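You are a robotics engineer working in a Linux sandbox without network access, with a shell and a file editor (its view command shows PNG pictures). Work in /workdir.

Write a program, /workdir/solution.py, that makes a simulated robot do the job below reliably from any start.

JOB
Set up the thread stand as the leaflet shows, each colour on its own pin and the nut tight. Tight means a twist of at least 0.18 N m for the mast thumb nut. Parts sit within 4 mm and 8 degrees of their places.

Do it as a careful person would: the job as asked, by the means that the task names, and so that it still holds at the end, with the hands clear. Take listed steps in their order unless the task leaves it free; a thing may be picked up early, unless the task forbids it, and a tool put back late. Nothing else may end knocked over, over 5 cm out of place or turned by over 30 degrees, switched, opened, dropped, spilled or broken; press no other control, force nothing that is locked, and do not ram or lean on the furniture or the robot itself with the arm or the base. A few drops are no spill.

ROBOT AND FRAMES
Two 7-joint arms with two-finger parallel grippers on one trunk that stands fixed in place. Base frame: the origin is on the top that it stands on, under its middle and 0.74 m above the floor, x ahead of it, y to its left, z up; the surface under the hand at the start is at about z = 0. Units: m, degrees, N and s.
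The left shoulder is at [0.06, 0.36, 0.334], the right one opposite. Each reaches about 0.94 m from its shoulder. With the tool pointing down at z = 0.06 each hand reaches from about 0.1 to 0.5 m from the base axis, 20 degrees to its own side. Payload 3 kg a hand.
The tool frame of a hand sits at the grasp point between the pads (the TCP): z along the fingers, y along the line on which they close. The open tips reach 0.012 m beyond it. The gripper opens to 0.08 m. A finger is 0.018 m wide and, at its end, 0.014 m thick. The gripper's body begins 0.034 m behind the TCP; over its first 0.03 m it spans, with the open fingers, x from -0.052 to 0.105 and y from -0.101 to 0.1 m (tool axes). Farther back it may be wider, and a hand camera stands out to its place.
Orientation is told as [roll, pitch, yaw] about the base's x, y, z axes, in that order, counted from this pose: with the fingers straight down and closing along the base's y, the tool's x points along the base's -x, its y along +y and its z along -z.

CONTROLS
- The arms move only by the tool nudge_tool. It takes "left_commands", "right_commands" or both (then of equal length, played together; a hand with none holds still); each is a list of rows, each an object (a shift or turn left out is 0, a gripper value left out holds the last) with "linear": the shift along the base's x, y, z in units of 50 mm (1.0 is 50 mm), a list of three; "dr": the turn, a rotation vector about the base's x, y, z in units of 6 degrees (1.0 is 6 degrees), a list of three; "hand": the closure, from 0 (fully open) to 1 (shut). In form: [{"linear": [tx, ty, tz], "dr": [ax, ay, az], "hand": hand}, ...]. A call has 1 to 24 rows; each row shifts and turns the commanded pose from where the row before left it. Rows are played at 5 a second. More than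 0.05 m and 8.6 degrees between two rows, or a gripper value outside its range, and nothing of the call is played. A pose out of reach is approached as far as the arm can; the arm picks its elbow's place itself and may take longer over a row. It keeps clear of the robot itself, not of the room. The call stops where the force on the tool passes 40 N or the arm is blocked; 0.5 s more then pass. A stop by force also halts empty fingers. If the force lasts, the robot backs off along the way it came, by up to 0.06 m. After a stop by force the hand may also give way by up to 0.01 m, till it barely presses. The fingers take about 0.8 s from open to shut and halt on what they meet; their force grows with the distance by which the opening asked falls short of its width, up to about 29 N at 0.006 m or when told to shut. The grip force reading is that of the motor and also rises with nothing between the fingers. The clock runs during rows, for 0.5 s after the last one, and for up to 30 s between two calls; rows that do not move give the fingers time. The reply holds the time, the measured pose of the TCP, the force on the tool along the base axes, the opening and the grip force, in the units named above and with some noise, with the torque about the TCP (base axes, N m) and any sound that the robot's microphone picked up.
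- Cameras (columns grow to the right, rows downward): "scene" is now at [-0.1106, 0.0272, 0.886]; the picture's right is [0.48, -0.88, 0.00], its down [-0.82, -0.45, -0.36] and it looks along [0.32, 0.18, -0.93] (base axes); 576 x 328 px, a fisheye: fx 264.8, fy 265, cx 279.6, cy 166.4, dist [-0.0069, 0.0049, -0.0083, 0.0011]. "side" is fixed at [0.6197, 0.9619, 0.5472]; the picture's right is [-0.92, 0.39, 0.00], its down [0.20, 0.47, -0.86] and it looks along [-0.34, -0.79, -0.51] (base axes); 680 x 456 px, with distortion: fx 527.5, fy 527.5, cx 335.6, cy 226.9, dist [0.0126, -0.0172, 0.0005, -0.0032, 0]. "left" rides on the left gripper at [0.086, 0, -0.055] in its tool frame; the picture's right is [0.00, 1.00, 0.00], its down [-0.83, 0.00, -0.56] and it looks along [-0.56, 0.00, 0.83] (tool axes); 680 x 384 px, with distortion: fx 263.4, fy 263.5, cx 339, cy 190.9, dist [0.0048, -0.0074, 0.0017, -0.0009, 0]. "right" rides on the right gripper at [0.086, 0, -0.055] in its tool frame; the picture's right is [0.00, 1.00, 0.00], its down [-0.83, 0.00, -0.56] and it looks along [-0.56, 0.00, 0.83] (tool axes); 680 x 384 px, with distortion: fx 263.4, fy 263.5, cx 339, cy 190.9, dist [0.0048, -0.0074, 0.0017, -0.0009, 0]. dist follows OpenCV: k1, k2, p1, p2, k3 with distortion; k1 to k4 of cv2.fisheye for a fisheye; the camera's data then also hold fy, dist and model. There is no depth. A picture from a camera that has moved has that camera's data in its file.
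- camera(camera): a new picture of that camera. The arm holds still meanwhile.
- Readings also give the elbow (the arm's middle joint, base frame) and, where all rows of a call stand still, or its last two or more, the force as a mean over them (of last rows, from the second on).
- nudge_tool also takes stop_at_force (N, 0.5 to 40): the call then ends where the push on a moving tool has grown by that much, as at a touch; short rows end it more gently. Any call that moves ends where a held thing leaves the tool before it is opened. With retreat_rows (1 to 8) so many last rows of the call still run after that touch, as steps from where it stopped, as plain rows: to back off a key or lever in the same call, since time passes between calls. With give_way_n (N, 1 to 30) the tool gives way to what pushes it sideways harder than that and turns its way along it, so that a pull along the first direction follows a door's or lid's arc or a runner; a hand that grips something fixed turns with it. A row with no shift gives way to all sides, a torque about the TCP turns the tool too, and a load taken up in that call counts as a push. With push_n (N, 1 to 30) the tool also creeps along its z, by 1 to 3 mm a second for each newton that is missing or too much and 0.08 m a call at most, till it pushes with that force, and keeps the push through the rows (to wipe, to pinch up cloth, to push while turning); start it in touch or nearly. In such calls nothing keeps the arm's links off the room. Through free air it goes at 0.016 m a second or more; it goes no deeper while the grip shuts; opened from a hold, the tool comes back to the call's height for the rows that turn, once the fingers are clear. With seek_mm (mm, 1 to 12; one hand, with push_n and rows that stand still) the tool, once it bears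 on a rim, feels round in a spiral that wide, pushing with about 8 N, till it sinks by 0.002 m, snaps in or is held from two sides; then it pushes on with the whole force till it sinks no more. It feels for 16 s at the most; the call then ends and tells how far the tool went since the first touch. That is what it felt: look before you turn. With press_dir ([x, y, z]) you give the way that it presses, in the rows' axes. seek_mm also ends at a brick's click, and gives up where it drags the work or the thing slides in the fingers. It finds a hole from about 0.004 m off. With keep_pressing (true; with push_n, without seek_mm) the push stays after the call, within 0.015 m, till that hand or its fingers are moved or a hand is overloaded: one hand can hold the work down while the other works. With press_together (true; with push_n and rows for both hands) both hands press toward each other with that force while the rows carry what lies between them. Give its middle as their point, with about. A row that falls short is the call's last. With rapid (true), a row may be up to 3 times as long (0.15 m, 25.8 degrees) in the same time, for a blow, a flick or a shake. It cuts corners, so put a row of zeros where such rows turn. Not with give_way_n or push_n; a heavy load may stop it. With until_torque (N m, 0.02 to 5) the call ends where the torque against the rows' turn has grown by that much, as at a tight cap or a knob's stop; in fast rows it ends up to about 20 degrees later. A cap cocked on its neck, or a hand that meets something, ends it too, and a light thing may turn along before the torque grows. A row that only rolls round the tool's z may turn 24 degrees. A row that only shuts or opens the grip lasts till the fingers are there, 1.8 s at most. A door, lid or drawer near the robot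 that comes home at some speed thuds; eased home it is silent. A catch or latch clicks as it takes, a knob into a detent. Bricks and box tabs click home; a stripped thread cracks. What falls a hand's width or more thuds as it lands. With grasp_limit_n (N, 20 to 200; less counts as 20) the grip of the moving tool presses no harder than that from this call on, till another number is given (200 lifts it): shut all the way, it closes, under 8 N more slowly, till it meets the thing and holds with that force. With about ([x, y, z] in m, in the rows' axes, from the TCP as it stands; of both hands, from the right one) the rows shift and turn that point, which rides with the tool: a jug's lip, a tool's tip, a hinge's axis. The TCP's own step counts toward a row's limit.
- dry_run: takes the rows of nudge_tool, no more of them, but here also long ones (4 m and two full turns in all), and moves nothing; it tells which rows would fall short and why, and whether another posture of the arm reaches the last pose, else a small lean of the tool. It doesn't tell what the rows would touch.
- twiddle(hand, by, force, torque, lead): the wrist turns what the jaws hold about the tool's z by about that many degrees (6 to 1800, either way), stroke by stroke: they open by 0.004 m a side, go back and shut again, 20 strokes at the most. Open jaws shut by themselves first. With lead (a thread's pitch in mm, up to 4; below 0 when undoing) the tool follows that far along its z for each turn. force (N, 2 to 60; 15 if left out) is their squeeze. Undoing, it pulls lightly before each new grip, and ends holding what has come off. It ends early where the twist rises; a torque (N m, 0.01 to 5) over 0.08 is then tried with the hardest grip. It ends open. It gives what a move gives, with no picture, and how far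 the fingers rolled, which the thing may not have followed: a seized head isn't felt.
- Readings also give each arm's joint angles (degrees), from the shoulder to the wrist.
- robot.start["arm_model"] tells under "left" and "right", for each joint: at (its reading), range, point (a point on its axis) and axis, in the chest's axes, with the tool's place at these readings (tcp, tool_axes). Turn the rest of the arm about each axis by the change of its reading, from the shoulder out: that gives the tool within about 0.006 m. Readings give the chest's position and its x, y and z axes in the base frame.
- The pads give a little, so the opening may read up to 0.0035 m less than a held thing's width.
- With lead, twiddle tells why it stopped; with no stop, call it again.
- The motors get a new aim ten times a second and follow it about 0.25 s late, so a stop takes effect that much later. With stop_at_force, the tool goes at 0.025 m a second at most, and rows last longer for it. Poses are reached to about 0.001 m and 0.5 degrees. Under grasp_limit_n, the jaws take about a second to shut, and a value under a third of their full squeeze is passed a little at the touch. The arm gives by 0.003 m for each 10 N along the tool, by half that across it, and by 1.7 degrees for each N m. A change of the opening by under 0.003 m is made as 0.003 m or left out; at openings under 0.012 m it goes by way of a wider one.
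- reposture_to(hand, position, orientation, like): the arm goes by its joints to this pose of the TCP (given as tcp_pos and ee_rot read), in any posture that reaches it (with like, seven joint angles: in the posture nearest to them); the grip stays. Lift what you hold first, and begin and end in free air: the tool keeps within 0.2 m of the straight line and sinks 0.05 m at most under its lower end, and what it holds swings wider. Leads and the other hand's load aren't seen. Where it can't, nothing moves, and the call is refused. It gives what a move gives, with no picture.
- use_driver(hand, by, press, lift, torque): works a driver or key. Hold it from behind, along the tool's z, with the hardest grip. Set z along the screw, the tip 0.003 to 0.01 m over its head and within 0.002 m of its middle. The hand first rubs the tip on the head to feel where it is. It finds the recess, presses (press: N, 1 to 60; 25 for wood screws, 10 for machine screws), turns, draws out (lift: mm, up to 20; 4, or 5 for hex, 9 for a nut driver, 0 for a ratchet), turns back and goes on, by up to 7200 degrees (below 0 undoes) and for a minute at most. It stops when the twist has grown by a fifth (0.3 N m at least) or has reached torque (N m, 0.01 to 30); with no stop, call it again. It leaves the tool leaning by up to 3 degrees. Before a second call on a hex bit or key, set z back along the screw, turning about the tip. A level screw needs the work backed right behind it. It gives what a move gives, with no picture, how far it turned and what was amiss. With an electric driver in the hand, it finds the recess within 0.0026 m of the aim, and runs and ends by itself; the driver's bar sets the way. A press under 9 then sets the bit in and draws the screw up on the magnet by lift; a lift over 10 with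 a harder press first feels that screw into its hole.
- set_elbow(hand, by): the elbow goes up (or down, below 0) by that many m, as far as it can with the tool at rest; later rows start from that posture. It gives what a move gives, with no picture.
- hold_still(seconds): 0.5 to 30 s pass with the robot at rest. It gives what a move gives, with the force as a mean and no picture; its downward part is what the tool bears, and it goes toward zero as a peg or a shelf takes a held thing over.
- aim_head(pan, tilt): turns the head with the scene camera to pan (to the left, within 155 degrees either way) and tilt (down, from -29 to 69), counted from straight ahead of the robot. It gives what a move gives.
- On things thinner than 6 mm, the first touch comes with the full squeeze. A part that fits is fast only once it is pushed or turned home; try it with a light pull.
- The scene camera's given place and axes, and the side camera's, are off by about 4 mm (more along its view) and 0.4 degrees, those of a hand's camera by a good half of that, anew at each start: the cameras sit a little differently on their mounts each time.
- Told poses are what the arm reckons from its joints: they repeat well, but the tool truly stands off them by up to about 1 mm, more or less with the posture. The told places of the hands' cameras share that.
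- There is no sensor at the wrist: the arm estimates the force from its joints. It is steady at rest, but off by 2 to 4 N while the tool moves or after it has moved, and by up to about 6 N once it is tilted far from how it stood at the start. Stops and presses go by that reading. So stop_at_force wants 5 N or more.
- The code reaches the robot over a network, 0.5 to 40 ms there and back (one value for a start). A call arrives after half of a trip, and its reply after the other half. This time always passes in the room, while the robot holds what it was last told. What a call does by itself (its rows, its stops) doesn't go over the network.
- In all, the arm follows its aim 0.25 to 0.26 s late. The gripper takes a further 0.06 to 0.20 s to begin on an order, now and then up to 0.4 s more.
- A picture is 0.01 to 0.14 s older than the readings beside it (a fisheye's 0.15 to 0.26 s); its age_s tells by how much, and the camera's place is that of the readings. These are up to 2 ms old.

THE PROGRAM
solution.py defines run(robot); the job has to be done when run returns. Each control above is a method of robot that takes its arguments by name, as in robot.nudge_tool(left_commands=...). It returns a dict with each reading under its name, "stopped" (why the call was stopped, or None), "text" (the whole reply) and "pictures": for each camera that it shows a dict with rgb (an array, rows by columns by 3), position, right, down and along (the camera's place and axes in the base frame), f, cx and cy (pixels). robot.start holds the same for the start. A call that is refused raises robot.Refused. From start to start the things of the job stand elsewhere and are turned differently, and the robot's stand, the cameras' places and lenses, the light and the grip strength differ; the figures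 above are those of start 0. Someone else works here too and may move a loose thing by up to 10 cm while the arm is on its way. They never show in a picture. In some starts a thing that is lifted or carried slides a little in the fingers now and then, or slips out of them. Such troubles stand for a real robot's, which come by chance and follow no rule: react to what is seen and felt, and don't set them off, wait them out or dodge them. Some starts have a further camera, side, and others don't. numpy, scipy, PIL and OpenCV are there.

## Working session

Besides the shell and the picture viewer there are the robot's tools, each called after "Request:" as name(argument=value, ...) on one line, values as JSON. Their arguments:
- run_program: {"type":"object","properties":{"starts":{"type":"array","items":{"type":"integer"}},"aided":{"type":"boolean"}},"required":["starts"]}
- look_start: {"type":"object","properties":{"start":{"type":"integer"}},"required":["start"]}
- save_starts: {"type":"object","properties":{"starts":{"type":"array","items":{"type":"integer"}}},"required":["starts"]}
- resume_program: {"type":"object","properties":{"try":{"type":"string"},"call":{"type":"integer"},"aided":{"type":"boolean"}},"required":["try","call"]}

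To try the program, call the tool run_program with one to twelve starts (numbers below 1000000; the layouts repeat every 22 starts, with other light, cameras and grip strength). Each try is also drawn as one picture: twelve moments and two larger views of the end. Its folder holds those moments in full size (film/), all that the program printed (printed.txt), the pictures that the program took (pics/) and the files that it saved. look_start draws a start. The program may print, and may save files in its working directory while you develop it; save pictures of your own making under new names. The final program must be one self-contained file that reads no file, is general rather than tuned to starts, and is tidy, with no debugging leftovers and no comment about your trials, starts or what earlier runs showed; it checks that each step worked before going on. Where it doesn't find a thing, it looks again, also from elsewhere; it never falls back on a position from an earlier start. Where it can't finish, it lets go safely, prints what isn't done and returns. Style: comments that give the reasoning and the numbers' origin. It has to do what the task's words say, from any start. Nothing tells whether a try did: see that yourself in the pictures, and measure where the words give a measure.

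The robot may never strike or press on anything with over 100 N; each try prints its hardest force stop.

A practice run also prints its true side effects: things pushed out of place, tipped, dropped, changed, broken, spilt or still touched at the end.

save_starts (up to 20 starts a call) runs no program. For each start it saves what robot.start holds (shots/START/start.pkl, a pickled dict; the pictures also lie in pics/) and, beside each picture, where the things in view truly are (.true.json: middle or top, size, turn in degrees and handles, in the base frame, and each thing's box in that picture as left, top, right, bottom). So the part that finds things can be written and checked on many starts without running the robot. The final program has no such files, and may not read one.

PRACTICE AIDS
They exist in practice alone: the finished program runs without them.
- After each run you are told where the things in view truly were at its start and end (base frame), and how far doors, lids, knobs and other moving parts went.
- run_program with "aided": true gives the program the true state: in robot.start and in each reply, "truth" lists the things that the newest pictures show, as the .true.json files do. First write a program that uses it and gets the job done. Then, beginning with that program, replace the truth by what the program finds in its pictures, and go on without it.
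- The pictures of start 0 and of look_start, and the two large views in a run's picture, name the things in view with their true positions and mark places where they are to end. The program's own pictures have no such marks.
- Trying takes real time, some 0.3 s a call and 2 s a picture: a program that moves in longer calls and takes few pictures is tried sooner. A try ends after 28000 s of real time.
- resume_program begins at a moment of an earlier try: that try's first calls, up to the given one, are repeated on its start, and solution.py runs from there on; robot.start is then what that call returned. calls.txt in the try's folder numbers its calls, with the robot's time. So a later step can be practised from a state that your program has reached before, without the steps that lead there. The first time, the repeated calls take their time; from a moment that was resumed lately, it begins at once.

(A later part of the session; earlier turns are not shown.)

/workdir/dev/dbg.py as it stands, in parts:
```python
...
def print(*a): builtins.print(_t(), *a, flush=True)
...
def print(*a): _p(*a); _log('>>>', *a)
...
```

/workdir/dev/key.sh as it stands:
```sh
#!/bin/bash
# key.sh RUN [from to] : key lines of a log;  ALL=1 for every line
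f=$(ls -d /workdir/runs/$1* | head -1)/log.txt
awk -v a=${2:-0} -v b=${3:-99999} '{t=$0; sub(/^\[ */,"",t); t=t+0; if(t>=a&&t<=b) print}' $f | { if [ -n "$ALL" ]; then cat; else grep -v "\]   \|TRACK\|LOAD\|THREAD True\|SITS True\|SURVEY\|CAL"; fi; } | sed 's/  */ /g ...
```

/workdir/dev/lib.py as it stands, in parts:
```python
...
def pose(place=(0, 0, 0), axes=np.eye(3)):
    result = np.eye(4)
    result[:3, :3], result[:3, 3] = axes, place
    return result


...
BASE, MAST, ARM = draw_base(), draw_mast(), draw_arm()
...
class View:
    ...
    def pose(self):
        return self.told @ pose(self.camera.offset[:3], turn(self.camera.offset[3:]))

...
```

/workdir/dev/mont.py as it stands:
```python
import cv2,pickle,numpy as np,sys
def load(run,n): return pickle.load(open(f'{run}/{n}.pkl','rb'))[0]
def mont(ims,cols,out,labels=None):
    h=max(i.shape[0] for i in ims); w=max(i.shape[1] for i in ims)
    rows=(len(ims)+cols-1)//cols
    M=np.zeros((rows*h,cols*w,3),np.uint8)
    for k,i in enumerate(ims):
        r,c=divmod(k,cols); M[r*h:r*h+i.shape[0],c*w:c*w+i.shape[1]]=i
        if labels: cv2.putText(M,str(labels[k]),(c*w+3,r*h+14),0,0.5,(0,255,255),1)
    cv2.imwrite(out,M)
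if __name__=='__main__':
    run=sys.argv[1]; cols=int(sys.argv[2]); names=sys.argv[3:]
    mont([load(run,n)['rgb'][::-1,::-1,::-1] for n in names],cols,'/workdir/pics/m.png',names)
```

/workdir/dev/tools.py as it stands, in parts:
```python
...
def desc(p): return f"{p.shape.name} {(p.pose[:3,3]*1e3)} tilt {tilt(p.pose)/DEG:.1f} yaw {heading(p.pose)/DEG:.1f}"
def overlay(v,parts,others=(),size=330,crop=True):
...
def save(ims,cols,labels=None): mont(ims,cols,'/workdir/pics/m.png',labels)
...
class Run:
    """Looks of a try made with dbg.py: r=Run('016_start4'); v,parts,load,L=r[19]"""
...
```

```bash
cd /workdir/dev; ALL=1 W=240 ./key.sh 030_start76 935 1030 | grep -v "look\|hold_"
```

```text
[ 935.8 320 c503 p114] nudge r 5.6s [ 320.6 -401.7 50.8] [-0.1 45.1 69.9] F[-1.9 4.1 1.6] gap 34.9 stop_at_force=7 
[ 937.8 320 c505 p115] nudge r 2.0s [ 320.2 -401. 25.4] [ 0.3 44.8 70.1] F[-0.5 2.7 0.9] gap 34.9 stop_at_force=7 
[ 939.3 320 c506 p115] nudge r 1.5s [ 320.2 -401. 25.4] [ 0.3 44.8 70.1] F[-0.5 2.8 1.1] gap 21.6 
[ 945.8 320 c507 p115] nudge r 6.5s [ 321.1 -402. 162.7] [ 0.3 44.8 70.2] F[-0.8 2.3 -0.6] gap 21.6 stop_at_force=20 
[ 945.8 320 c507 p115] TOOK spacer [ 321.1 -401.9 146.1] tilt 0.0 yaw 0.1 s0.91 gap 21.6 lean 45
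[ 947.4 321 c508 p115] repos r 1.6s [ 401.7 -353.6 225.1] [-17.9 35.3 35.7] F[-3.1 1.8 0.8] gap 21.6 dq [ 8. 4. -5. -17. 10. 9. 19.] err 0.8 rooms [ 93. 443. 427. 52.] 
[ 948.8 321 c509 p115] repos r 1.4s [ 460.2 -293.7 294.7] [-22.4 23.2 10.9] F[-2.5 1.6 -1. ] gap 21.6 dq [ 9. 4. -6. -17. 10. 9. 19.] err 1.8 rooms [187. 450. 426. 52.] 
[ 950.3 321 c510 p115] repos r 1.5s [268.7 -52. 274.5] [-0.4 45.2 46.1] F[-3.8 2.2 -0.3] gap 21.6 dq [25. 10. 9. -7. 25. 16. -5.] err 9.2 rooms [232. 204. 240. 52.] 
[ 952.4 321 c511 p115] nudge r 2.1s [247.1 -32.3 274.1] [-0.5 45.2 46.2] F[-0.6 3.2 0.9] gap 21.6 stop_at_force=7 
[ 952.4 321 c512 p116] LOAD 116 0.80 hold [-0.2 -0.3 16.6] [-0.2 -0.2 -0.9] moved [-0.2 0.2 -0.3] 
[ 952.4 321 c512 p116] TRACK [116] base [266.7 -53. -0.3] tilt 0.5 yaw -90.5 s0.72 ERR [-0.3 2. -0.3] tt 0 ty 180.0 | mast [266.5 -52.1 15.6] tilt 0.8 yaw -41.0 s0.86ERR [-0.9 4.4 1.5] tt 0 ty -45.0
[ 954.6 321 c513 p116] nudge r 2.2s [268.4 -51.7 274.7] [-0.5 45.2 46.2] F[-1.1 2.6 1.8] gap 21.6 stop_at_force=7 
[ 955.8 321 c514 p116] nudge r 1.2s [266.3 -49. 274.5] [-1.7 45.5 46.9] F[-1.8 2.1 1.2] gap 21.6 stop_at_force=7 
[ 957.1 321 c515 p116] nudge r 1.3s [264.9 -49. 264.6] [-1.7 45.5 47.3] F[-2.9 3.5 0.8] gap 21.6 stop_at_force=7 
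[ 957.1 321 c516 p117] LOAD 117 0.83 hold [-0.3 -0.3 16.7] [-0.1 0.1 -0.4] moved [-0.2 -0.1 -0.2] 
[ 957.1 321 c516 p117] TRACK [116, 117] base [266.7 -53. -0.3] tilt 0.5 yaw -90.5 s0.73 ERR [-0.3 2. -0.3] tt 0 ty 180.0 | mast [267.5 -52.6 15.1] tilt 0.9 yaw -41.3 s0.86ERR [-0.2 3.9 1.1] tt 0 ty -45.0
[ 959.0 321 c517 p117] nudge r 1.9s [265.2 -48.9 254.4] [-1.6 45. 47.4] F[-0.1 4.3 1.3] gap 21.6 stop_at_force=7 
[ 960.7 321 c518 p117] nudge r 1.7s [265.2 -49. 247.2] [-1.6 45. 47.4] F[-1.8 3.1 0.2] gap 21.6 stop_at_force=7 
[ 962.1 321 c519 p117] nudge r 1.4s [265.2 -49.4 236.7] [-1.6 45. 47.4] F[-1.3 3.2 1.8] gap 21.6 stop_at_force=7 stopped in row 5 (right hand): the force on the tool changed by as muc
[ 964.8 321 c521 p117] nudge r 0.9s [265.9 -48.6 236.6] [-1.6 45. 47.4] F[-1.2 1.8 2.8] gap 21.6 stop_at_force=12 give_way_n=3 stopped in row 3 (right hand): the force on the tool changed by as muc
[ 966.6 321 c522 p117] THREAD False height 22.9 entry 38
[ 966.6 321 c522 p117] >>> The spacer has met the rim of its seat.
[ 968.6 321 c523 p117] nudge r 2.0s [265.1 -49.7 263.3] [-1.6 45. 47.4] F[-1.4 1.9 0.2] gap 21.6 stop_at_force=7 
[ 969.7 321 c524 p117] nudge r 1.1s [265.2 -49.8 264.4] [-1.6 45. 46.9] F[-0.5 3.1 0. ] gap 21.6 stop_at_force=7 
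[ 969.7 321 c525 p118] LOAD 118 0.89 hold [-0.2 -0.3 16.7] [-0. 0.3 -0.2] moved [-0.1 -0. -0.1] 
[ 969.7 321 c525 p118] TRACK [116, 118] base [266.7 -53. -0.3] tilt 0.5 yaw -90.5 s0.73 ERR [-0.3 2. -0.3] tt 0 ty 180.0 | mast [267.7 -53.1 14.8] tilt 1.0 yaw -41.2 s0.86ERR [-0.2 3.6 0.8] tt 0 ty -45.0
[ 971.5 321 c526 p118] nudge r 1.8s [264.6 -50.6 254. ] [-0.9 45.1 47.9] F[-1.8 3.5 1.7] gap 21.6 stop_at_force=7 
[ 973.3 321 c527 p118] nudge r 1.8s [264.1 -51.1 246.9] [-0.9 45.1 47.9] F[-1.9 2.4 1.7] gap 21.6 stop_at_force=7 
[ 974.7 321 c528 p118] nudge r 1.4s [264.2 -51.2 236.7] [-0.9 45.1 47.9] F[-1.4 2.6 2.5] gap 21.6 stop_at_force=7 stopped in row 5 (right hand): the force on the tool changed by as muc
[ 977.4 321 c530 p118] nudge r 1.0s [264.9 -50.8 236.7] [-0.9 45.2 47.9] F[-4.3 3.9 2.9] gap 21.6 stop_at_force=12 give_way_n=3 stopped in row 3 (right hand): the force on the tool changed by as muc
[ 979.1 321 c531 p118] THREAD False height 23.3 entry 38
[ 979.1 321 c531 p118] >>> The spacer has met the rim of its seat.
[ 981.1 321 c532 p118] nudge r 2.0s [266. -49.6 262.8] [-1.6 44.9 47.4] F[-2. 3. 1.7] gap 21.6 stop_at_force=7 
[ 982.2 321 c533 p118] nudge r 1.1s [264.9 -48.7 263.6] [-0.9 45. 47.9] F[-0.5 2.2 0.3] gap 21.6 stop_at_force=7 
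[ 982.2 321 c534 p119] LOAD 119 0.77 hold [-0.5 -0.1 16.6] [-0.2 0.2 -0.7] moved [-0.1 -0.3 -0.1] 
[ 982.2 321 c534 p119] TRACK [116, 119] base [266.7 -53. -0.3] tilt 0.5 yaw -90.5 s0.71 ERR [-0.3 2. -0.3] tt 0 ty 180.0 | mast [268. -52.5 14.7] tilt 1.0 yaw -40.9 s0.86ERR [-0.3 4. 0.7] tt 0 ty -45.0
[ 984.1 321 c535 p119] nudge r 1.9s [267. -47.4 254.5] [-2.2 44.4 47. ] F[-1. 0.7 1.7] gap 21.6 stop_at_force=7 
[ 985.6 321 c536 p119] nudge r 1.5s [267.1 -47.1 251.6] [-2.2 44.4 47. ] F[-2. 2.6 2.8] gap 21.6 stop_at_force=7 stopped in row 5 (right hand): the force on the tool changed by as muc
[ 987.3 321 c537 p119] THREAD False height 38.5 entry 38
[ 987.3 321 c537 p119] >>> The spacer has met the rim of its seat.
[ 988.7 321 c538 p119] nudge r 1.4s [264.3 -48.7 262.9] [-2.3 44.9 46.9] F[-1.2 1.9 0.9] gap 21.6 stop_at_force=7 
[ 989.8 321 c539 p119] nudge r 1.1s [264.3 -48.9 263.7] [-2.3 44.9 46.9] F[-1.3 2.5 -0.5] gap 21.6 stop_at_force=7 
[ 989.8 321 c540 p120] LOAD 120 0.86 hold [-0.3 -0.5 16.6] [-0. 0.3 -0.1] moved [-0.2 -0.1 -0.3] 
[ 989.8 321 c540 p120] TRACK [116, 120] base [266.7 -53. -0.3] tilt 0.5 yaw -90.5 s0.74 ERR [-0.3 2. -0.3] tt 0 ty 180.0 | mast [268.4 -53.3 14.3] tilt 1.2 yaw -41.2 s0.86ERR [-0. 3.5 0.3] tt 0 ty -45.0
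[ 991.7 321 c541 p120] nudge r 1.9s [261.8 -53.1 253.9] [-1.5 44.6 47.5] F[-1.7 2. 1.4] gap 21.6 stop_at_force=7 
[ 993.6 321 c542 p120] nudge r 1.9s [261.8 -53.1 245.8] [-1.5 44.6 47.5] F[-0.5 3.7 1. ] gap 21.6 stop_at_force=7 
[ 995.0 321 c543 p120] nudge r 1.4s [261.8 -53.2 236.8] [-1.5 44.6 47.5] F[-1.3 1.8 2.3] gap 21.6 stop_at_force=7 stopped in row 5 (right hand): the force on the tool changed by as muc
[ 997.7 321 c545 p120] nudge r 0.9s [262.3 -52.4 236.7] [-1.5 44.6 47.5] F[-2.3 1.8 2.4] gap 21.6 stop_at_force=12 give_way_n=3 stopped in row 3 (right hand): the force on the tool changed by as muc
[ 999.4 321 c546 p120] THREAD False height 23.9 entry 38
[ 999.4 321 c546 p120] >>> The spacer has met the rim of its seat.
[1001.4 321 c547 p120] nudge r 2.0s [264.6 -49.4 262.7] [-1.5 44.6 47.5] F[-0.8 3.5 -0.4] gap 21.6 stop_at_force=7 
[1002.5 321 c548 p120] nudge r 1.1s [264.6 -49.5 262.7] [-1.5 44.6 47.5] F[-0.7 3.5 -0.7] gap 21.6 stop_at_force=7 
[1002.5 321 c549 p121] LOAD 121 0.78 hold [-0.3 -0.4 16.6] [-0.1 0.1 -0.6] moved [-0.3 0. -0.3] 
[1002.5 321 c549 p121] TRACK [116, 121] base [266.7 -53. -0.3] tilt 0.5 yaw -90.5 s0.73 ERR [-0.3 2. -0.3] tt 0 ty 180.0 | mast [268.8 -53.1 13.8] tilt 1.3 yaw -41.0 s0.86ERR [-0. 3.5 -0.2] tt 0 ty -45.0
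[1004.4 321 c550 p121] nudge r 1.9s [267.9 -46.6 253.5] [-2.3 45. 46.9] F[-1. 3. 2.4] gap 21.6 stop_at_force=7 
[1005.7 321 c551 p121] nudge r 1.3s [268. -45.9 251.6] [-2.3 45.1 46.9] F[-0.2 2.5 3.6] gap 21.6 stop_at_force=7 stopped in row 4 (right hand): the force on the tool changed by as muc
[1007.4 321 c552 p121] THREAD False height 39.2 entry 38
[1007.4 321 c552 p121] >>> The spacer has met the rim of its seat.
[1008.8 321 c553 p121] nudge r 1.4s [264.8 -50. 262.6] [-2.2 44.6 47.1] F[-0.7 2.5 -0.9] gap 21.6 stop_at_force=7 
[1009.9 321 c554 p121] nudge r 1.1s [263.6 -49.4 262.4] [-2.2 44.5 47. ] F[-1.3 3.1 -0.6] gap 21.6 stop_at_force=7 
[1009.9 321 c555 p122] LOAD 122 0.85 hold [-0.5 -0.4 16.6] [-0.1 0.4 -0.4] moved [-0.3 -0.3 -0.3] 
[1009.9 321 c555 p122] TRACK [116, 122] base [266.7 -53. -0.3] tilt 0.5 yaw -90.5 s0.73 ERR [-0.3 2. -0.3] tt 0 ty 180.0 | mast [269.8 -53.1 13.3] tilt 1.5 yaw -41.1 s0.86ERR [ 0.1 3. -0.7] tt 0 ty -45.0
[1011.8 321 c556 p122] nudge r 1.9s [262.1 -49. 252.6] [-2.2 44.5 47. ] F[-0.7 2.1 2.4] gap 21.6 stop_at_force=7 
[1013.0 321 c557 p122] nudge r 1.2s [262.7 -48.7 251.6] [-2.2 44.5 47. ] F[-2.4 2.2 2.6] gap 21.6 stop_at_force=7 stopped in row 3 (right hand): the force on the tool changed by as muc
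[1014.7 321 c558 p122] THREAD False height 39.8 entry 38
[1014.7 321 c558 p122] >>> The spacer has met the rim of its seat.
[1016.0 321 c559 p122] nudge r 1.3s [262.2 -50.9 261.7] [-2. 43.6 47.2] F[-2.7 1.6 -1.9] gap 21.6 stop_at_force=7 
[1017.2 321 c560 p122] nudge r 1.2s [263.7 -50.8 261.7] [-2. 44. 47.1] F[-2.8 0.6 0. ] gap 21.6 stop_at_force=7 
[1017.2 321 c561 p123] LOAD 123 0.80 hold [-0.4 -0.5 16.6] [-0.1 0.3 -0.3] moved [-0.3 -0.1 -0.3] 
[1017.2 322 c561 p123] TRACK [116, 123] base [266.7 -53. -0.3] tilt 0.5 yaw -90.5 s0.72 ERR [-0.3 2. -0.3] tt 0 ty 180.0 | mast [271.2 -53.1 12.9] tilt 1.9 yaw -41.2 s0.86ERR [ 0.6 2.7 -1.2] tt 0 ty -45.0
[1019.0 322 c562 p123] nudge r 1.8s [264.4 -53.9 252.1] [-2.6 43.4 46.7] F[-1.8 1.9 4.1] gap 21.6 stop_at_force=7 
[1020.8 322 c563 p123] nudge r 1.8s [264.5 -53.6 244.9] [-2.6 43.4 46.7] F[-4.6 1.6 2.4] gap 21.6 stop_at_force=7 
[1023.4 322 c564 p123] nudge r 2.6s [266. -53.1 213.8] [-2.6 43.5 46.7] F[-0.8 2.5 3.2] gap 21.6 stop_at_force=7 stopped in row 10 (right hand): the force on the tool changed by as mu
[1026.2 322 c566 p123] nudge r 1.1s [266.1 -53. 213.7] [-2.6 43.5 46.8] F[-1.1 1.3 3.8] gap 21.6 stop_at_force=12 give_way_n=3 
[1026.2 322 c566 p123] THREAD True height 2.3 entry 38
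[1027.7 322 c567 p123] nudge r 1.5s [265.9 -53.5 212.6] [-2.6 43.5 46.8] F[-1.4 0.5 1.3] gap 34.7 
```

```bash
cd /workdir/dev; export OMP_NUM_THREADS=1; cat > /tmp/a.py <<'EOF'
from tools import *
r=Run('030_start76');ims=[];lab=[]
for n,m in ((116,117),(117,118),(123,124),(130,131)):
    v=r[n][0];parts=r[m][1];load=r[m][2]
    show=[p for p in parts if p.shape in (MAST,ARM) and p.pose[2,3]>.01 and abs(p.pose[1,3])<.1]
    for p in show: print(n,desc(p))
    print([(t['name'],t['centre'],t['yaw'],t['tilt']) for t in r.L[n]['truth'] if 'mast' in t['name'] or 'arm' in t['name']])
    ims.append(cv2.resize(overlay(v,show,[p for p in parts if p not in show and p is not load],crop=False),None,fx=1.4,fy=1.4));lab.append(str(n))
save(ims,2,lab)
EOF
PYTHONPATH=$PYTHONPATH:. python3 /tmp/a.py
```

```text
116 mast [266.5 -52.1  15.6] tilt 0.8 yaw -41.0
116 guide arm [265.9 -49.7 191.5] tilt 0.8 yaw 49.0
[('square mast', [0.267, -0.055, 0.124], -45.0, 0), ('thread guide arm', [0.267, -0.054, 0.193], -136.0, 0), ('thread guide arm', [0.32, 0.36, 0.018], 0.0, 0)]
117 mast [267.5 -52.6  15.1] tilt 0.9 yaw -41.3
117 guide arm [266.3 -50.3 191.1] tilt 0.9 yaw 48.7
[('square mast', [0.267, -0.055, 0.124], -45.0, 0), ('thread guide arm', [0.267, -0.054, 0.193], -136.0, 0), ('thread guide arm', [0.32, 0.36, 0.018], 0.0, 0)]
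123 mast [271.2 -53.1  12.9] tilt 1.9 yaw -41.2
123 guide arm [265.5 -51.9 188.8] tilt 1.9 yaw 48.8
[('square mast', [0.267, -0.055, 0.124], -45.0, 0), ('thread guide arm', [0.267, -0.054, 0.193], -136.0, 0), ('thread guide arm', [0.32, 0.36, 0.018], 0.0, 0)]
130 mast [275.7 -61.4  13.3] tilt 2.9 yaw -41.4
130 guide arm [268.9 -55.5 189.1] tilt 2.9 yaw 48.6
130 guide arm [269.7 -55.3 219.7] tilt 3.8 yaw -42.4
[('square mast', [0.267, -0.055, 0.124], -45.0, 0), ('thread guide arm', [0.267, -0.055, 0.193], -135.0, 0), ('thread guide arm', [0.267, -0.055, 0.217], -43.0, 0)]
```

View /workdir/pics/m.png

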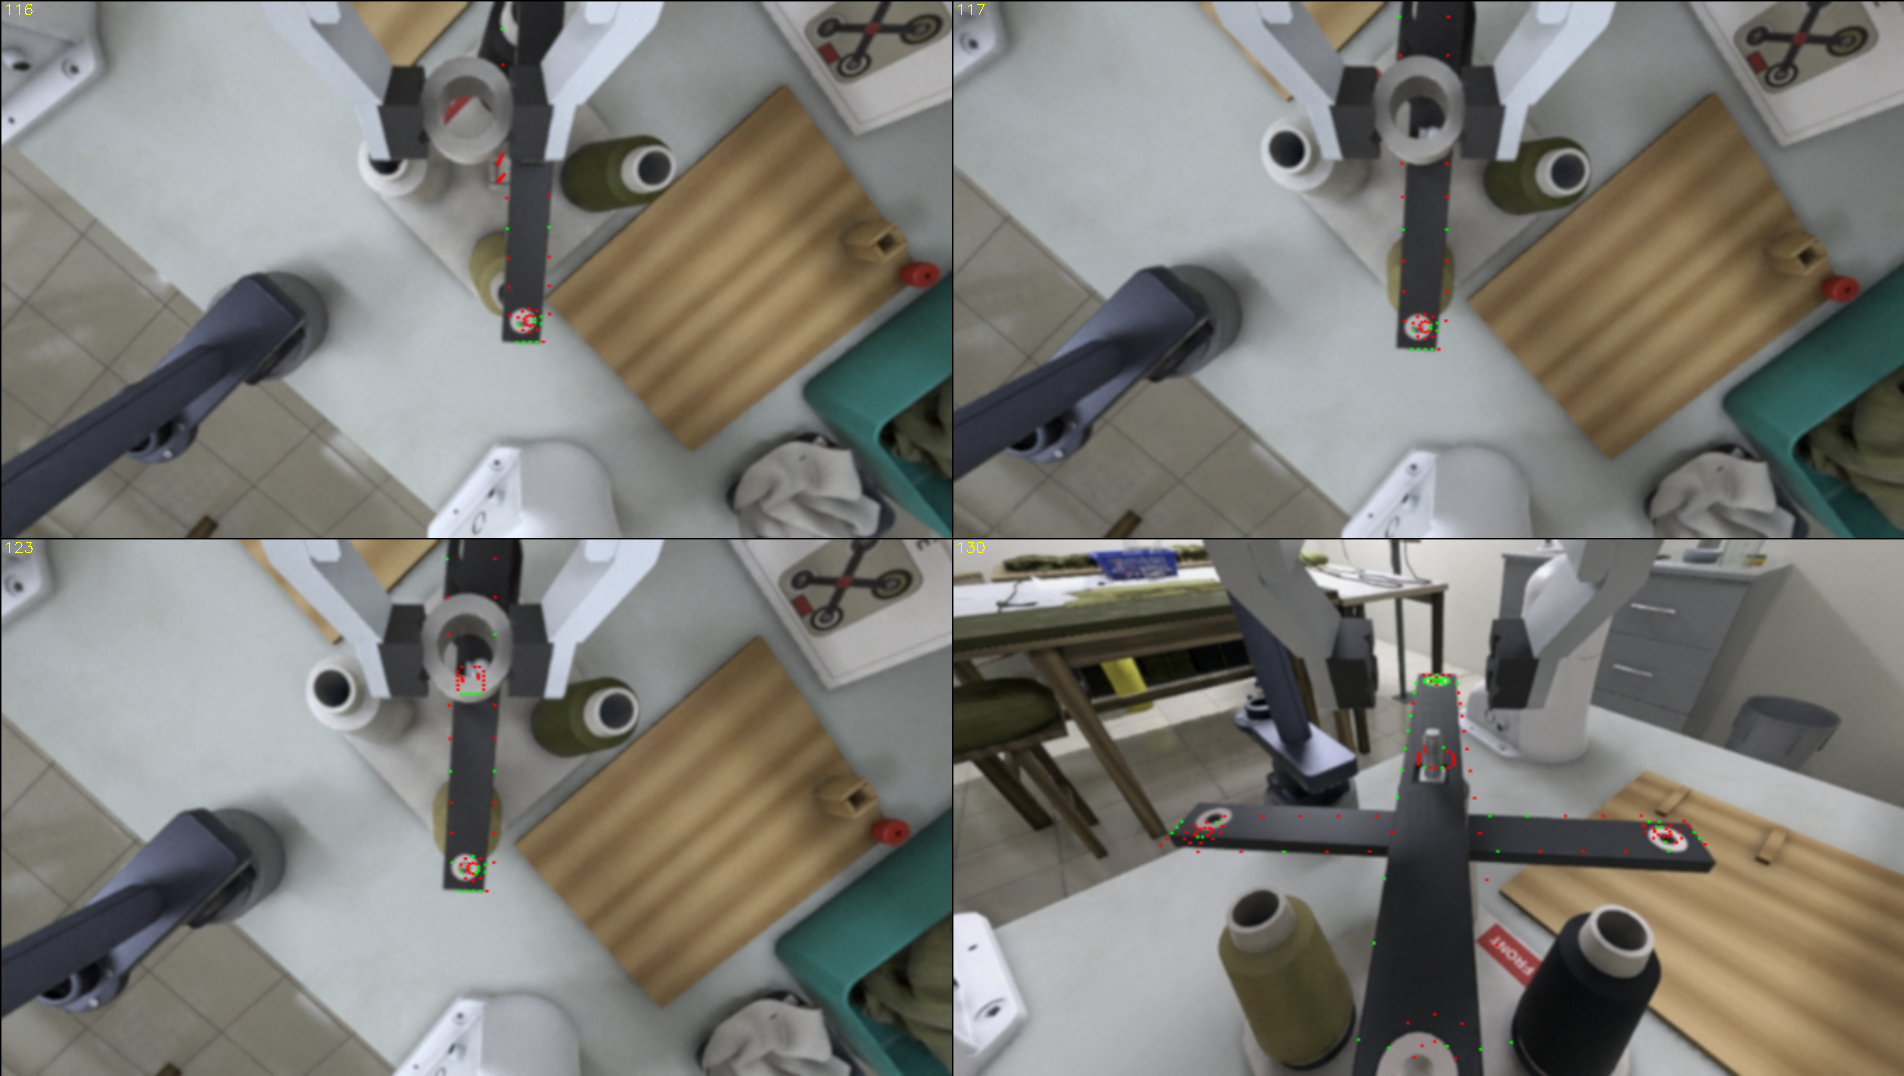

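```bash
cd /workdir/dev; ALL=1 W=260 ./key.sh 030_start76 560 960 | grep "mast \[" | sed 's/base .*|//' | cut -c1-150;  ALL=1 W=260 ./key.sh 030_start76 1030 1430 | grep "mast \[" | sed 's/base .*|//' | cut -c1-150; ALL=1 W=220 ./key.sh 030_start76 1225 1430 | grep -v "TRACK\|look"
```

```text
[ 573.5 261 c299 p71] TOOK mast [ 488.7 -341.8 72.3] tilt 0.1 yaw 0.1 s0.68 gap 10.0 lean 0
[ 600.6 261 c317 p75] SITS True [75] mast [267.5 -53.5 15.2] tilt 0.7 yaw -45.2 s0.72 off [ 0.4 -0.3 3.6] ERR [0.9 0.2 1.2] tt 0 ty -45.0
[ 902.8 318 c483 p111] TRACK [111]  mast [267.6 -53.6 14.4] tilt 0.2 yaw -45.2 s0.66ERR [1. 1.4 0.4] tt 0 ty -45.0
[ 907.6 318 c487 p112] TRACK [111, 112]  mast [267.6 -53.6 14.8] tilt 0.3 yaw -45.2 s0.67ERR [1.1 1.4 0.8] tt 0 ty -45.0
[ 917.8 318 c493 p113] TRACK [113]  mast [269.4 -54.9 15.7] tilt 0.6 yaw -43.2 s0.86ERR [2.3 1.2 1.7] tt 0 ty -45.0
[ 952.4 321 c512 p116] TRACK [116]  mast [266.5 -52.1 15.6] tilt 0.8 yaw -41.0 s0.86ERR [-0.9 4.4 1.5] tt 0 ty -45.0
[ 957.1 321 c516 p117] TRACK [116, 117]  mast [267.5 -52.6 15.1] tilt 0.9 yaw -41.3 s0.86ERR [-0.2 3.9 1.1] tt 0 ty -45.0
[1030.4 322 c569 p124] TRACK [124]  mast [272.8 -53.3 12.8] tilt 2.2 yaw -41.5 s0.86ERR [ 1.6 2.1 -1.3] tt 0 ty -45.0
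[1064.4 323 c586 p127] TRACK [127]  mast [273.1 -56.6 12.8] tilt 1.9 yaw -41.8 s0.86ERR [ 2.5 -1.2 -1.3] tt 0 ty -45.0
[1069.2 323 c590 p128] TRACK [127, 128]  mast [274.3 -60.3 13.1] tilt 2.3 yaw -41.4 s0.86ERR [ 3.8 -2.5 -1. ] tt 0 ty -45.0
[1071.6 323 c593 p129] TRACK [127, 129]  mast [275.9 -61.8 13.3] tilt 3.1 yaw -41.3 s0.86ERR [ 4.5 -2.9 -0.9] tt 0 ty -45.0
[1083.5 323 c601 p130] TRACK [130]  mast [275.7 -61.4 13.3] tilt 2.9 yaw -41.4 s0.86ERR [ 4.5 -2.7 -0.8] tt 0 ty -45.0
[1097.0 323 c609 p132] TRACK [130, 131, 132]  mast [277.2 -59.3 13. ] tilt 3.2 yaw -43.0 s0.86ERR [ 4.4 -2.4 -1.1] tt 0 ty -45.0
[1221.2 330 c672 p142] TRACK [142]  mast [277. -57.9 13.2] tilt 3.0 yaw -43.2 s0.86ERR [ 4.7 -0.4 -1. ] tt 0 ty -47.0
[1225.9 331 c676 p143] TRACK [142, 143]  mast [271.6 -55.8 12.8] tilt 1.6 yaw -44.7 s0.86ERR [ 1.7 -0.1 -1.2] tt 0 ty -47.0
[1242.3 331 c685 p144] TRACK [142, 144]  mast [272.7 -55.7 11.9] tilt 1.5 yaw -45.4 s0.86ERR [ 2.9 0.2 -2.1] tt 0 ty -45.0
[1225.9 331 c675 p142] nudge l 1.4s [264.7 -53.5 260.5] [ 0.7 -4.6 -43.7] F[ 1.2 0. -0.3] gap 25.1 stop_at_force=7 
[1225.9 331 c676 p143] LOAD 143 0.83 hold [-0.1 -1.2 15.6] [ 0.3 1.2 -0. ] moved [0.7 1.1 0.1] 
[1227.7 331 c677 p143] nudge l 1.8s [264.6 -55. 251. ] [ 1.2 -2.4 -44.9] F[ 0.8 -0.3 0.5] gap 25.1 stop_at_force=7 
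[1229.1 331 c678 p143] nudge l 1.4s [264.6 -55.6 249.9] [ 1.2 -2.4 -44.9] F[ 1.2 -1.6 0.8] gap 25.1 stop_at_force=7 stopped in row 4 (left hand): the force on the tool changed by as much
[1230.8 331 c679 p143] hold_ l 1.7s [263.8 -55.2 249.6] [ 1.2 -2.4 -44.9] F[ 1.1 -0.2 0.4] gap 25.1 seconds=1.2 
[1234.8 331 c680 p143] nudge l 4.0s [265.2 -55.3 250.1] [ 1.3 -2.3 111.2] F[2.2 1.1 5.7] gap 25.1 push_n=5 
[1236.2 331 c681 p143] nudge l 1.4s [263.9 -55. 257.7] [ 1.4 -2.4 111.2] F[ 1. -0.1 -0.3] gap 25.1 stop_at_force=7 
[1240.1 331 c682 p143] nudge l 3.9s [263.8 -54.9 257.7] [ 1.4 -2.4 -45.1] F[0.2 0.5 0.3] gap 25.1 
[1240.1 331 c682 p143] THREAD False height 23.4 entry 14
[1240.1 331 c682 p143] >>> The nut has met the rim of its seat.
[1241.2 331 c683 p143] nudge l 1.1s [264.5 -55.3 260.1] [ 1.1 -2.4 -44.8] F[ 0.8 -0.1 -0.9] gap 25.1 stop_at_force=7 
[1242.3 331 c684 p143] nudge l 1.1s [264.5 -55.3 260.1] [ 1.1 -2.4 -44.8] F[ 0.8 0. -0.9] gap 25.1 stop_at_force=7 
[1242.3 331 c685 p144] LOAD 144 0.80 hold [-0.1 -1.4 15.7] [ 0.5 1.2 -0. ] moved [0.7 1.3 0.2] 
[1244.2 331 c686 p144] nudge l 1.9s [264.8 -52.9 251.1] [ 1.2 -2.9 -45.8] F[0.7 0.1 0.2] gap 25.1 stop_at_force=7 
[1246.1 331 c687 p144] nudge l 1.9s [264.3 -52.8 242.5] [ 1.2 -2.9 -45.8] F[ 0.9 -0.3 -0.8] gap 25.1 stop_at_force=7 
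[1250.0 331 c688 p144] nudge l 3.9s [265.2 -53.5 240.5] [ 0.6 -2.7 110. ] F[1.9 0.6 5.4] gap 25.1 push_n=5 
[1250.0 331 c688 p144] THREAD True height 7.1 entry 14
[1251.8 331 c689 p144] nudge l 1.8s [265.1 -53.5 240.6] [ 0.5 -2.7 109.9] F[ 0.3 -0.2 -1. ] gap 36.1 
[1252.9 331 c690 p144] nudge l 1.1s [266.2 -53.2 237.8] [ 1.2 -2.8 110.4] F[ 1. 0.1 -0.5] gap 36.1 stop_at_force=7 
[1317.9 331 c691 p144] twidd l 65.0s [266.4 -54.4 234.3] [ 1. -2.7 109.9] F[ 0.9 -0.4 -0.6] gap 39.7 hand=left by=1800 lead=1.0 torque=0.3 
[1380.3 331 c692 p144] twidd l 62.4s [264.4 -52.4 235.3] [ 0.7 -2.7 109.4] F[ 1.2 -0.7 0.5] gap 38.5 hand=left by=1800 lead=1.0 torque=0.3 
[1418.7 331 c693 p144] twidd l 38.4s [267.7 -57.7 234.5] [ -1.5 0.2 -155.2] F[ 0.9 -0.3 0. ] gap 40.1 hand=left by=1800 lead=1.0 torque=0.3 the twist at the wrist rose to the torque asked for
[1420.0 331 c694 p144] nudge l 1.3s [267.7 -57.7 234.5] [ -1.5 0.2 -155.2] F[ 0.8 -0.2 0. ] gap 50.2 
[1421.9 331 c695 p144] nudge l 1.9s [267.5 -57.5 258.4] [ -1.5 0.2 -155.2] F[ 0.7 0.3 -1.1] gap 50.2 stop_at_force=12 
[1421.9 331 c696 p145] >>> Once more: the guide arm is not where it was.
[1423.1 331 c697 p145] nudge l 1.2s [268.3 -57.7 273.4] [ -1.5 0.2 -155.2] F[ 0.4 -0.2 -0.1] gap 50.2 
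[1424.4 331 c698 p145] repos l 1.3s [415.3 122.8 288.2] [ -0.4 2.4 -103. ] F[ 0.7 -0.1 -0.1] gap 50.2 dq [ 21. -8. 8. 6. 2. 2. -24.] err 1.3 rooms [216. 226. 212. 52.] 
[1425.7 331 c699 p145] repos l 1.3s [446.5 329.6 298.6] [ 0.9 1.9 -51. ] F[ 0.8 -0.3 -0.3] gap 50.2 dq [ 22. -8. 7. 6. 2. 1. -24.] err 1.3 rooms [189. 405. 407. 52.] 
[1427.1 331 c700 p145] repos l 1.4s [379.8 500.1 300.5] [-0.2 -0.1 0. ] F[ 0.8 -1.5 1. ] gap 50.2 dq [ 22. -8. 7. 6. 1. 1. -24.] err 0.5 rooms [160. 457. 383. 52.] 
[1427.1 331 c700 p145] >>> The thread stand is set up, and its nut is tight.
[1427.1 331 c700 p145] >>> END
```

```bash
cd /workdir/dev; grep "SURVEY" ../runs/030_start76/log.txt | cut -c1-130 | sed 's/  */ /g' | grep "cone\|holder"; for s in 91 72 75 77 78; do echo $s; grep "twidd\|push_n" ../runs/030_start$s/log.txt | sed 's/  */ /g;s/hand=.*torque=0.3//' | cut -c1-170; done;  W=200 ./key.sh 030_start91 700 1360; ALL=1 W=200 ./key.sh 030_start91 | grep -B3 -A2 "40 N\|passe" | head -20
```

```text
[ 139.2 217 c88 p28] SURVEY cone [378.4 104.4 7. ] tilt 0.1 yaw 0.6 s0.89 [37.8 65.4]
[ 139.2 217 c88 p28] SURVEY cone [257.5 240.6 6.8] tilt 0.2 yaw 0.6 s0.78 [73.9 72.6]
[ 139.2 217 c88 p28] SURVEY cone [482.5 201.4 7. ] tilt 0.1 yaw 0.4 s0.73 [86.3 98.6]
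[ 139.2 217 c88 p28] SURVEY holder [ 420.2 -209.8 8.3] tilt 0.0 yaw -0.1 s0.97 
[ 139.2 217 c88 p28] SURVEY holder [ 414.9 -289.4 9. ] tilt 0.1 yaw -0.0 s0.95 
[ 139.2 217 c88 p28] SURVEY holder [ 484.7 -259.4 9. ] tilt 0.0 yaw -0.2 s0.85 
[ 139.2 217 c88 p28] SURVEY holder [ 399.4 -373.7 8. ] tilt 0.0 yaw 0.0 s0.80 
91
[1188.9 182 c600 p117] nudge r 4.5s [353.6 -51.7 243.7] [ -0.8 2.9 -14.8] F[0.2 2. 5. ] gap 24.1 push_n=5 
[1255.9 182 c603 p117] twidd r 64.1s [354.1 -52.1 238.9] [ -2.8 0.7 -65.6] F[-0.2 0.3 -1.4] gap 38.7  
[1320.1 182 c604 p117] twidd r 64.2s [356.5 -49.8 235.9] [ -1.9 -1.3 -96. ] F[ 0. -1.7 -0.3] gap 38.5  
[1346.8 182 c605 p117] twidd r 26.7s [357.7 -49.4 235. ] [-0.5 2. -8. ] F[-0.3 0.1 -1.5] gap 38.1  the twist at the wrist rose to the torque asked for
72
[1126.7 141 c584 p111] nudge r 4.6s [358.1 -3.2 242.4] [ -0.2 0.6 -17.5] F[-2.5 -0.6 6.7] gap 24.1 push_n=5 
[1190.9 141 c587 p111] twidd r 61.4s [356.1 -4.7 235.9] [ 0.1 0.7 -47.3] F[0.6 0.8 0. ] gap 38.5  
[1253.5 141 c588 p111] twidd r 62.6s [356.8 -4.6 233.8] [ -0.4 1.5 -87.6] F[-0.5 1. 0.8] gap 38.5  
[1287.0 141 c589 p111] twidd r 33.5s [357.1 -4.7 232.7] [ 0.6 -0.6 38. ] F[-0.8 0.3 0.1] gap 38.3  the twist at the wrist rose to the torque asked for
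75
[ 993.3 136 c536 p109] nudge l 4.5s [370.3 149.4 241.1] [ -0.2 0.2 163.4] F[0.9 0.5 5.2] gap 25.2 push_n=5 
[1058.2 137 c539 p109] twidd l 62.1s [367.6 150.4 236.5] [-0.8 0. 93.6] F[ 2.3 0.1 -2.1] gap 40.3  
[1120.0 137 c540 p109] twidd l 61.8s [366.4 150.1 233. ] [-1.1 0.2 93.3] F[ 0.8 -0.9 -0.1] gap 39.5  
[1145.5 137 c541 p109] twidd l 25.5s [366. 149.7 232.2] [ 0.3 1.1 -160.7] F[-0.1 -1.3 -0.2] gap 38.1  the twist at the wrist rose to the torque asked for
77
[1083.7 143 c564 p111] nudge r 3.7s [413.4 -2.7 250.3] [ 0.1 -0.5 -55.4] F[-0.5 0.3 7.7] gap 24.6 push_n=5 
[1098.1 143 c572 p112] nudge r 3.7s [412.4 -4.9 241. ] [ 0.1 -0.4 -56.1] F[-0.4 2. 5.8] gap 24.4 push_n=5 
[1163.0 144 c575 p112] twidd r 62.5s [411. -3.3 238.9] [ 0. -0.5 -45.7] F[0.5 1.3 2.2] gap 38.4  
[1223.9 144 c576 p112] twidd r 60.9s [411.6 -2.9 235.5] [ -0.7 -0.4 -46.1] F[0.2 0.7 2.1] gap 38.4  
[1266.1 144 c577 p112] twidd r 42.2s [412.3 -2.9 234.4] [ 0.1 1.2 110.9] F[-0.2 2.3 1.4] gap 38.2  the twist at the wrist rose to the torque asked for
78
[ 962.1 127 c510 p102] nudge l 4.5s [366. 56.9 241.8] [ 0.1 -0.9 164.6] F[1.3 0.5 3. ] gap 25.4 push_n=5 
[1029.0 127 c513 p102] twidd l 64.0s [365.4 58.2 236.4] [-0.1 -0.4 85.1] F[ 1.8 -1.2 -1.1] gap 39.5  
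[1092.7 127 c514 p102] twidd l 63.7s [364.6 59. 233.9] [-0.2 0.1 84.7] F[ 0.7 -2.4 -0.9] gap 39.5  
[1140.4 127 c515 p102] twidd l 47.7s [365. 58.7 232.7] [ 0.1 0.4 -156.8] F[ 1. -1.5 -0.6] gap 40.4  the twist at the wrist rose to the torque asked for
[ 705.3 116 c355 p73] TOOK cone [117.3 120.8 68.1] tilt 0.1 yaw -0.3 s0.90 gap 47.1 lean 0
[ 729.7 120 c370 p76] PLAN right cone [263.1 219.5 8.5] tilt 0.1 yaw 0.1 s0.80 -> khaki cost 5.7
[ 749.4 121 c381 p78] >>> Once more: the cone has slipped out of the fingers.
[ 761.7 121 c391 p80] >>> A picture is left out: the left arm finds no way there
[ 761.7 125 c391 p80] PLAN right cone [261.7 224. 8.6] tilt 0.0 yaw -0.1 s0.88 -> khaki cost 6.1
[ 787.3 125 c403 p82] TOOK cone [260.9 223.4 68.1] tilt 0.2 yaw -0.2 s0.77 gap 47.2 lean 0
[ 814.1 127 c419 p85] PLAN left guide arm [319.7 311.1 15. ] tilt 0.0 yaw -0.0 s0.88 -> lower guide arm cost 5.6
[ 839.0 127 c431 p87] TOOK guide arm [319.9 311.6 152.8] tilt 0.1 yaw 0.1 s0.86 gap 19.5 lean 20
[ 861.7 131 c445 p90] PLAN right spacer [ 340.5 -297.7 9.1] tilt 0.0 yaw 0.0 s0.86 -> spacer cost 4.2
[ 890.6 131 c458 p92] TOOK spacer [ 339.8 -296.2 145.1] tilt 0.0 yaw 0.1 s0.96 gap 23.1 lean 10
[ 914.0 132 c474 p95] PLAN left guide arm [319.6 361.1 15.2] tilt 0.0 yaw -0.0 s0.87 -> upper guide arm cost 7.6
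[ 936.9 132 c485 p97] TOOK guide arm [319.7 361.8 150.5] tilt 0.0 yaw -0.0 s0.84 gap 19.4 lean 20
[ 960.8 170 c502 p100] PLAN right nut [ 317.8 -435.2 12.1] tilt 86.5 yaw -96.3 s0.80 -> STAGE cost 20.0
[1020.8 171 c514 p102] TOOK nut [ 330.2 -291.3 156.9] tilt 82.3 yaw -93.8 s0.63 gap 25.0 lean 131
[1026.5 171 c518 p102] >>> Once more: the nut has slipped out of the fingers.
[1040.1 178 c528 p105] PLAN right nut [ 452.9 -336.8 21. ] tilt 89.2 yaw -118.9 s0.77 -> STAGE cost 8.3
[1066.4 178 c536 p107] TOOK nut [ 453. -337.9 152.5] tilt 89.4 yaw -119.6 s0.65 gap 16.8 lean 89
[1090.4 179 c549 p108] PLAN right nut [ 373.4 -250.4 21.4] tilt 88.9 yaw 47.4 s0.65 -> STAGE cost 9.5
[1102.5 179 c557 p109] >>> Once more: things have changed round a nut.
[1102.5 180 c557 p109] PLAN right nut [ 375.2 -250.4 23.9] tilt 91.7 yaw -161.9 s0.86 -> STAGE cost 11.9
[1119.6 180 c564 p111] TOOK nut [ 375.4 -250.4 158.6] tilt 90.9 yaw -170.8 s0.79 gap 25.0 lean 75
[1140.4 181 c573 p112] PLAN right nut [ 380. -246.1 9. ] tilt 0.0 yaw 150.0 s0.79 -> nut cost 2.6
[1160.7 181 c582 p114] TOOK nut [ 379.4 -245.4 145.5] tilt 0.0 yaw 150.0 s0.88 gap 24.2 lean 0
[1354.3 182 c611 p118] >>> The thread stand is set up, and its nut is tight.
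[1354.3 182 c611 p118] >>> END
[1000.2 170 c509 p101] look 101
[1007.6 170 c510 p101] nudge r 7.4s [ 320.5 -413.5 49.7] [ 0.1 46.3 85.9] F[ 0.3 -0.2 0.6] gap 35.2 stop_at_force=7 
[1007.6 171 c511 p102] look 102
[1010.3 171 c512 p102] nudge r 2.7s [ 317.5 -442.3 17.3] [ 0.1 48.3 88.1] F[-0.7 -1.2 2.9] gap 35.2 stop_at_force=7 stopped in row 6 (right hand): the force on the tool passed its limit 
[1011.6 171 c513 p102] nudge r 1.3s [ 317.4 -442.3 17.2] [ 0.1 48.3 88.1] F[-0.5 -1.4 0.9] gap 25.0 
[1020.8 171 c514 p102] nudge r 9.2s [ 330. -297.9 164. ] [ 0.1 48.3 88.1] F[-1.4 -1.6 1.2] gap 25.0 stop_at_force=20 
```

```bash
cd /workdir/dev; ALL=1 W=200 ./key.sh 030_start77 715 790 | grep -v "look\|repos" | grep -B4 "slipped" ; ALL=1 W=200 ./key.sh 030_start91 735 750 | grep -B3 slipped;  ALL=1 W=220 ./key.sh 030_start75 745 800 | grep "PLAN\|REF\|SHORT\|>>>";  ALL=1 W=200 ./key.sh 030_start72 975 1030 | grep -v repos;  ALL=1 W=200 ./key.sh 030_start76 1097 1140 | grep -v repos
```

```text
[ 739.9 121 c374 p78] nudge r 3.7s [157.6 184.8 160.6] [ -0.2 -0.1 100.4] F[-1.1 1.2 -0.6] gap 46.9 stop_at_force=20 
[ 739.9 121 c374 p78] TOOK cone [157.6 185.3 68.5] tilt 0.2 yaw 0.4 s0.93 gap 46.9 lean 0
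[ 741.2 122 c375 p78] nudge r 1.3s [157.4 184.4 242.7] [ -0.3 -0.3 100.4] F[-1.3 0.3 0. ] gap 14.5 stopped in row 4 (right hand): the held thing left the tool; the comma heard: thud
[ 742.9 122 c376 p78] hold_ r 1.7s [157.4 184.4 242.7] [ -0.3 -0.3 100.4] F[-1.2 0.5 0.1] gap 0.0 seconds=1.2 
[ 742.9 122 c376 p78] >>> Once more: the cone has slipped out of the fingers.
--
[ 779.1 127 c397 p82] nudge r 2.8s [158. 187.5 117.2] [ 0. -0.5 110.3] F[-1.3 2. 2. ] gap 40.0 stop_at_force=7 
[ 780.6 127 c398 p82] nudge r 1.5s [158.6 187.6 117.8] [ 0. -0.5 110.3] F[-1.5 1.8 1.6] gap 26.9 
[ 782.1 127 c399 p82] nudge r 1.5s [159.3 186.3 144.8] [ 0. -0.5 110.3] F[-1.1 2.9 0.3] gap 0.0 stop_at_force=20 stopped in row 2 (right hand): the held thing left the tool; the comma
[ 783.8 127 c400 p82] hold_ r 1.7s [159.3 186.2 144.7] [ 0. -0.5 110.3] F[-1. 3. 0.3] gap 0.0 seconds=1.2 
[ 783.8 127 c400 p82] >>> Once more: the cone has slipped out of the fingers.
[ 744.6 121 c379 p78] nudge r 1.5s [263.9 218.5 101.7] [-0.3 -0.1 30.1] F[-0.4 -2.2 0.2] gap 47.1 
[ 747.7 121 c380 p78] nudge r 3.1s [262.3 220.4 161.1] [-0.1 0.1 30.1] F[ 0.8 -0.7 -0.7] gap 7.3 stop_at_force=20 stopped in row 3 (right hand): the held thing left the tool; the comma
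[ 749.4 121 c381 p78] hold_ r 1.7s [262.3 220.4 161.1] [-0.2 0.1 30.1] F[ 0.3 -0.6 0.4] gap 0.0 seconds=1.2 
[ 749.4 121 c381 p78] >>> Once more: the cone has slipped out of the fingers.
[ 751.2 128 c392 p83] PLAN right cone [275.3 321. 8.2] tilt 0.1 yaw 1.1 s0.84 -> black cost 8.8
[ 780.7 129 c409 p85] REFUSED reposture_to right it found no way there; nothing moved [282.6 284.1 351.8] q [ 47. 29. 31. 78. -11. 80. -134.] rooms [327. 44. -11. 52.]
[ 780.7 129 c410 p85] REFUSED reposture_to right it found no way there; nothing moved [285.2 254.5 323.7] q [ 38. 32. 42. 82. -18. 83. -131.] rooms [321. 45. -0. 52.]
[ 780.7 129 c411 p85] REFUSED reposture_to right it found no way there; nothing moved [246. 197.2 291.4] q [ 45. 28. 37. 90. -23. 92. -145.] rooms [310. -1. 26. 52.]
[ 780.7 129 c411 p85] >>> Once more: the right arm is kept from going there.
[ 982.3 136 c509 p100] look 100
[ 988.3 136 c510 p100] nudge r 6.0s [ 360.1 -199. 47.4] [ 0.2 -19.9 116. ] F[-0.7 -1. -1.7] gap 16.6 stop_at_force=7 
[ 990.8 136 c511 p100] nudge r 2.5s [ 360.5 -198.2 33.3] [ 0.3 -19.5 116. ] F[-0.2 -1.3 -1. ] gap 16.6 stop_at_force=7 stopped in row 10 (right hand): the force on the tool changed by as mu
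[ 992.5 136 c512 p100] hold_ r 1.7s [ 360.5 -198.1 33.3] [ 0.3 -19.5 116. ] F[-0.4 -1.1 -0.7] gap 16.6 seconds=1.2 
[ 993.8 136 c513 p100] nudge r 1.3s [ 360.5 -198.1 33.2] [ 0.3 -19.5 116. ] F[-0.4 -1.1 -1.2] gap 27.5 
[ 995.9 136 c514 p100] nudge r 2.1s [ 360.4 -198.5 63.2] [ 0.3 -19.5 116. ] F[-2. -0.5 -1.5] gap 27.5 stop_at_force=7 
[ 995.9 137 c514 p100] PLAN right nut [ 352.6 -197.8 20.8] tilt 83.7 yaw 23.4 s0.46 -> STAGE cost 9.0
[ 997.8 137 c515 p100] nudge r 1.9s [ 360.4 -198.5 63.1] [ 0.3 -19.5 116. ] F[-2.2 -0.6 -1.2] gap 35.6 
[ 999.7 137 c516 p100] nudge r 1.9s [ 360. -198.2 168.1] [ 0.4 -19.4 116. ] F[-0.7 -1. -1.9] gap 35.6 
[1002.6 137 c519 p101] look 101
[1002.6 137 c519 p101] >>> Once more: a nut is not where it was.
[1004.4 137 c520 p101] nudge r 1.8s [ 363.3 -192.7 162.9] [ 0.2 -23.8 -154. ] F[-0.7 -0.3 1. ] gap 79.7 
[1011.2 137 c524 p102] look 102
[1015.2 137 c527 p103] look 103
[1020.9 137 c530 p104] look 104
[1020.9 139 c530 p104] PLAN left nut [ 364.9 -190.4 21.1] tilt 89.1 yaw -153.2 s0.74 -> STAGE cost 15.9
[1028.4 139 c533 p104] nudge l 1.3s [380.3 499.4 299.7] [ 0.1 -0.1 -0.3] F[ 1.3 -2. 2.8] gap 35.5 
[1097.0 323 c609 p132] look 132
[1097.0 323 c609 p132] TRACK [130, 131, 132] base [267. -54.1 1. ] tilt 0.2 yaw -90.2 s0.67 ERR [-0. 0.9 1. ] tt 0 ty 180.0 | mast [277.2 -59.3 13. ] tilt 3.2 yaw -43.0 s0.86ERR [ 4.4 -2.4 -1.1] tt 0 
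[1097.0 324 c609 p132] SITS True [130, 131, 132] guide arm [266.7 -55.8 212.7] tilt 3.2 yaw -43.0 s0.88 off [-0.9 1.2 0.5] ERR [-0.5 -0.8 -1.2] tt 0 ty -43.0
[1097.0 325 c609 p132] PLAN right nut [ 504.6 -409.7 8. ] tilt 0.0 yaw 0.0 s0.65 -> STAGE cost 7.3
[1112.6 325 c619 p133] look 133
[1118.2 325 c620 p133] nudge r 5.6s [ 504.3 -410.7 49.5] [ 0.3 -31.8 -79.8] F[-0.3 0.4 2.6] gap 34.7 stop_at_force=7 
[1118.2 325 c621 p134] look 134
[1118.2 326 c621 p134] >>> Once more: a nut is not where it was.
[1120.0 326 c622 p134] nudge r 1.8s [ 504.3 -410.7 49.5] [ 0.3 -31.8 -79.8] F[-0.6 0.7 2.6] gap 79.6 
[1122.1 326 c623 p134] nudge r 2.1s [ 504.6 -410. 169.1] [ 0.3 -31.8 -79.8] F[0.1 3.1 0.4] gap 79.6 
[1130.5 326 c630 p135] look 135
[1134.5 326 c633 p136] look 136
[1139.4 326 c636 p137] look 137
[1139.4 329 c636 p137] PLAN right nut [ 504.2 -409.1 9.8] tilt 0.0 yaw 0.0 s0.67 -> STAGE cost 7.6
```

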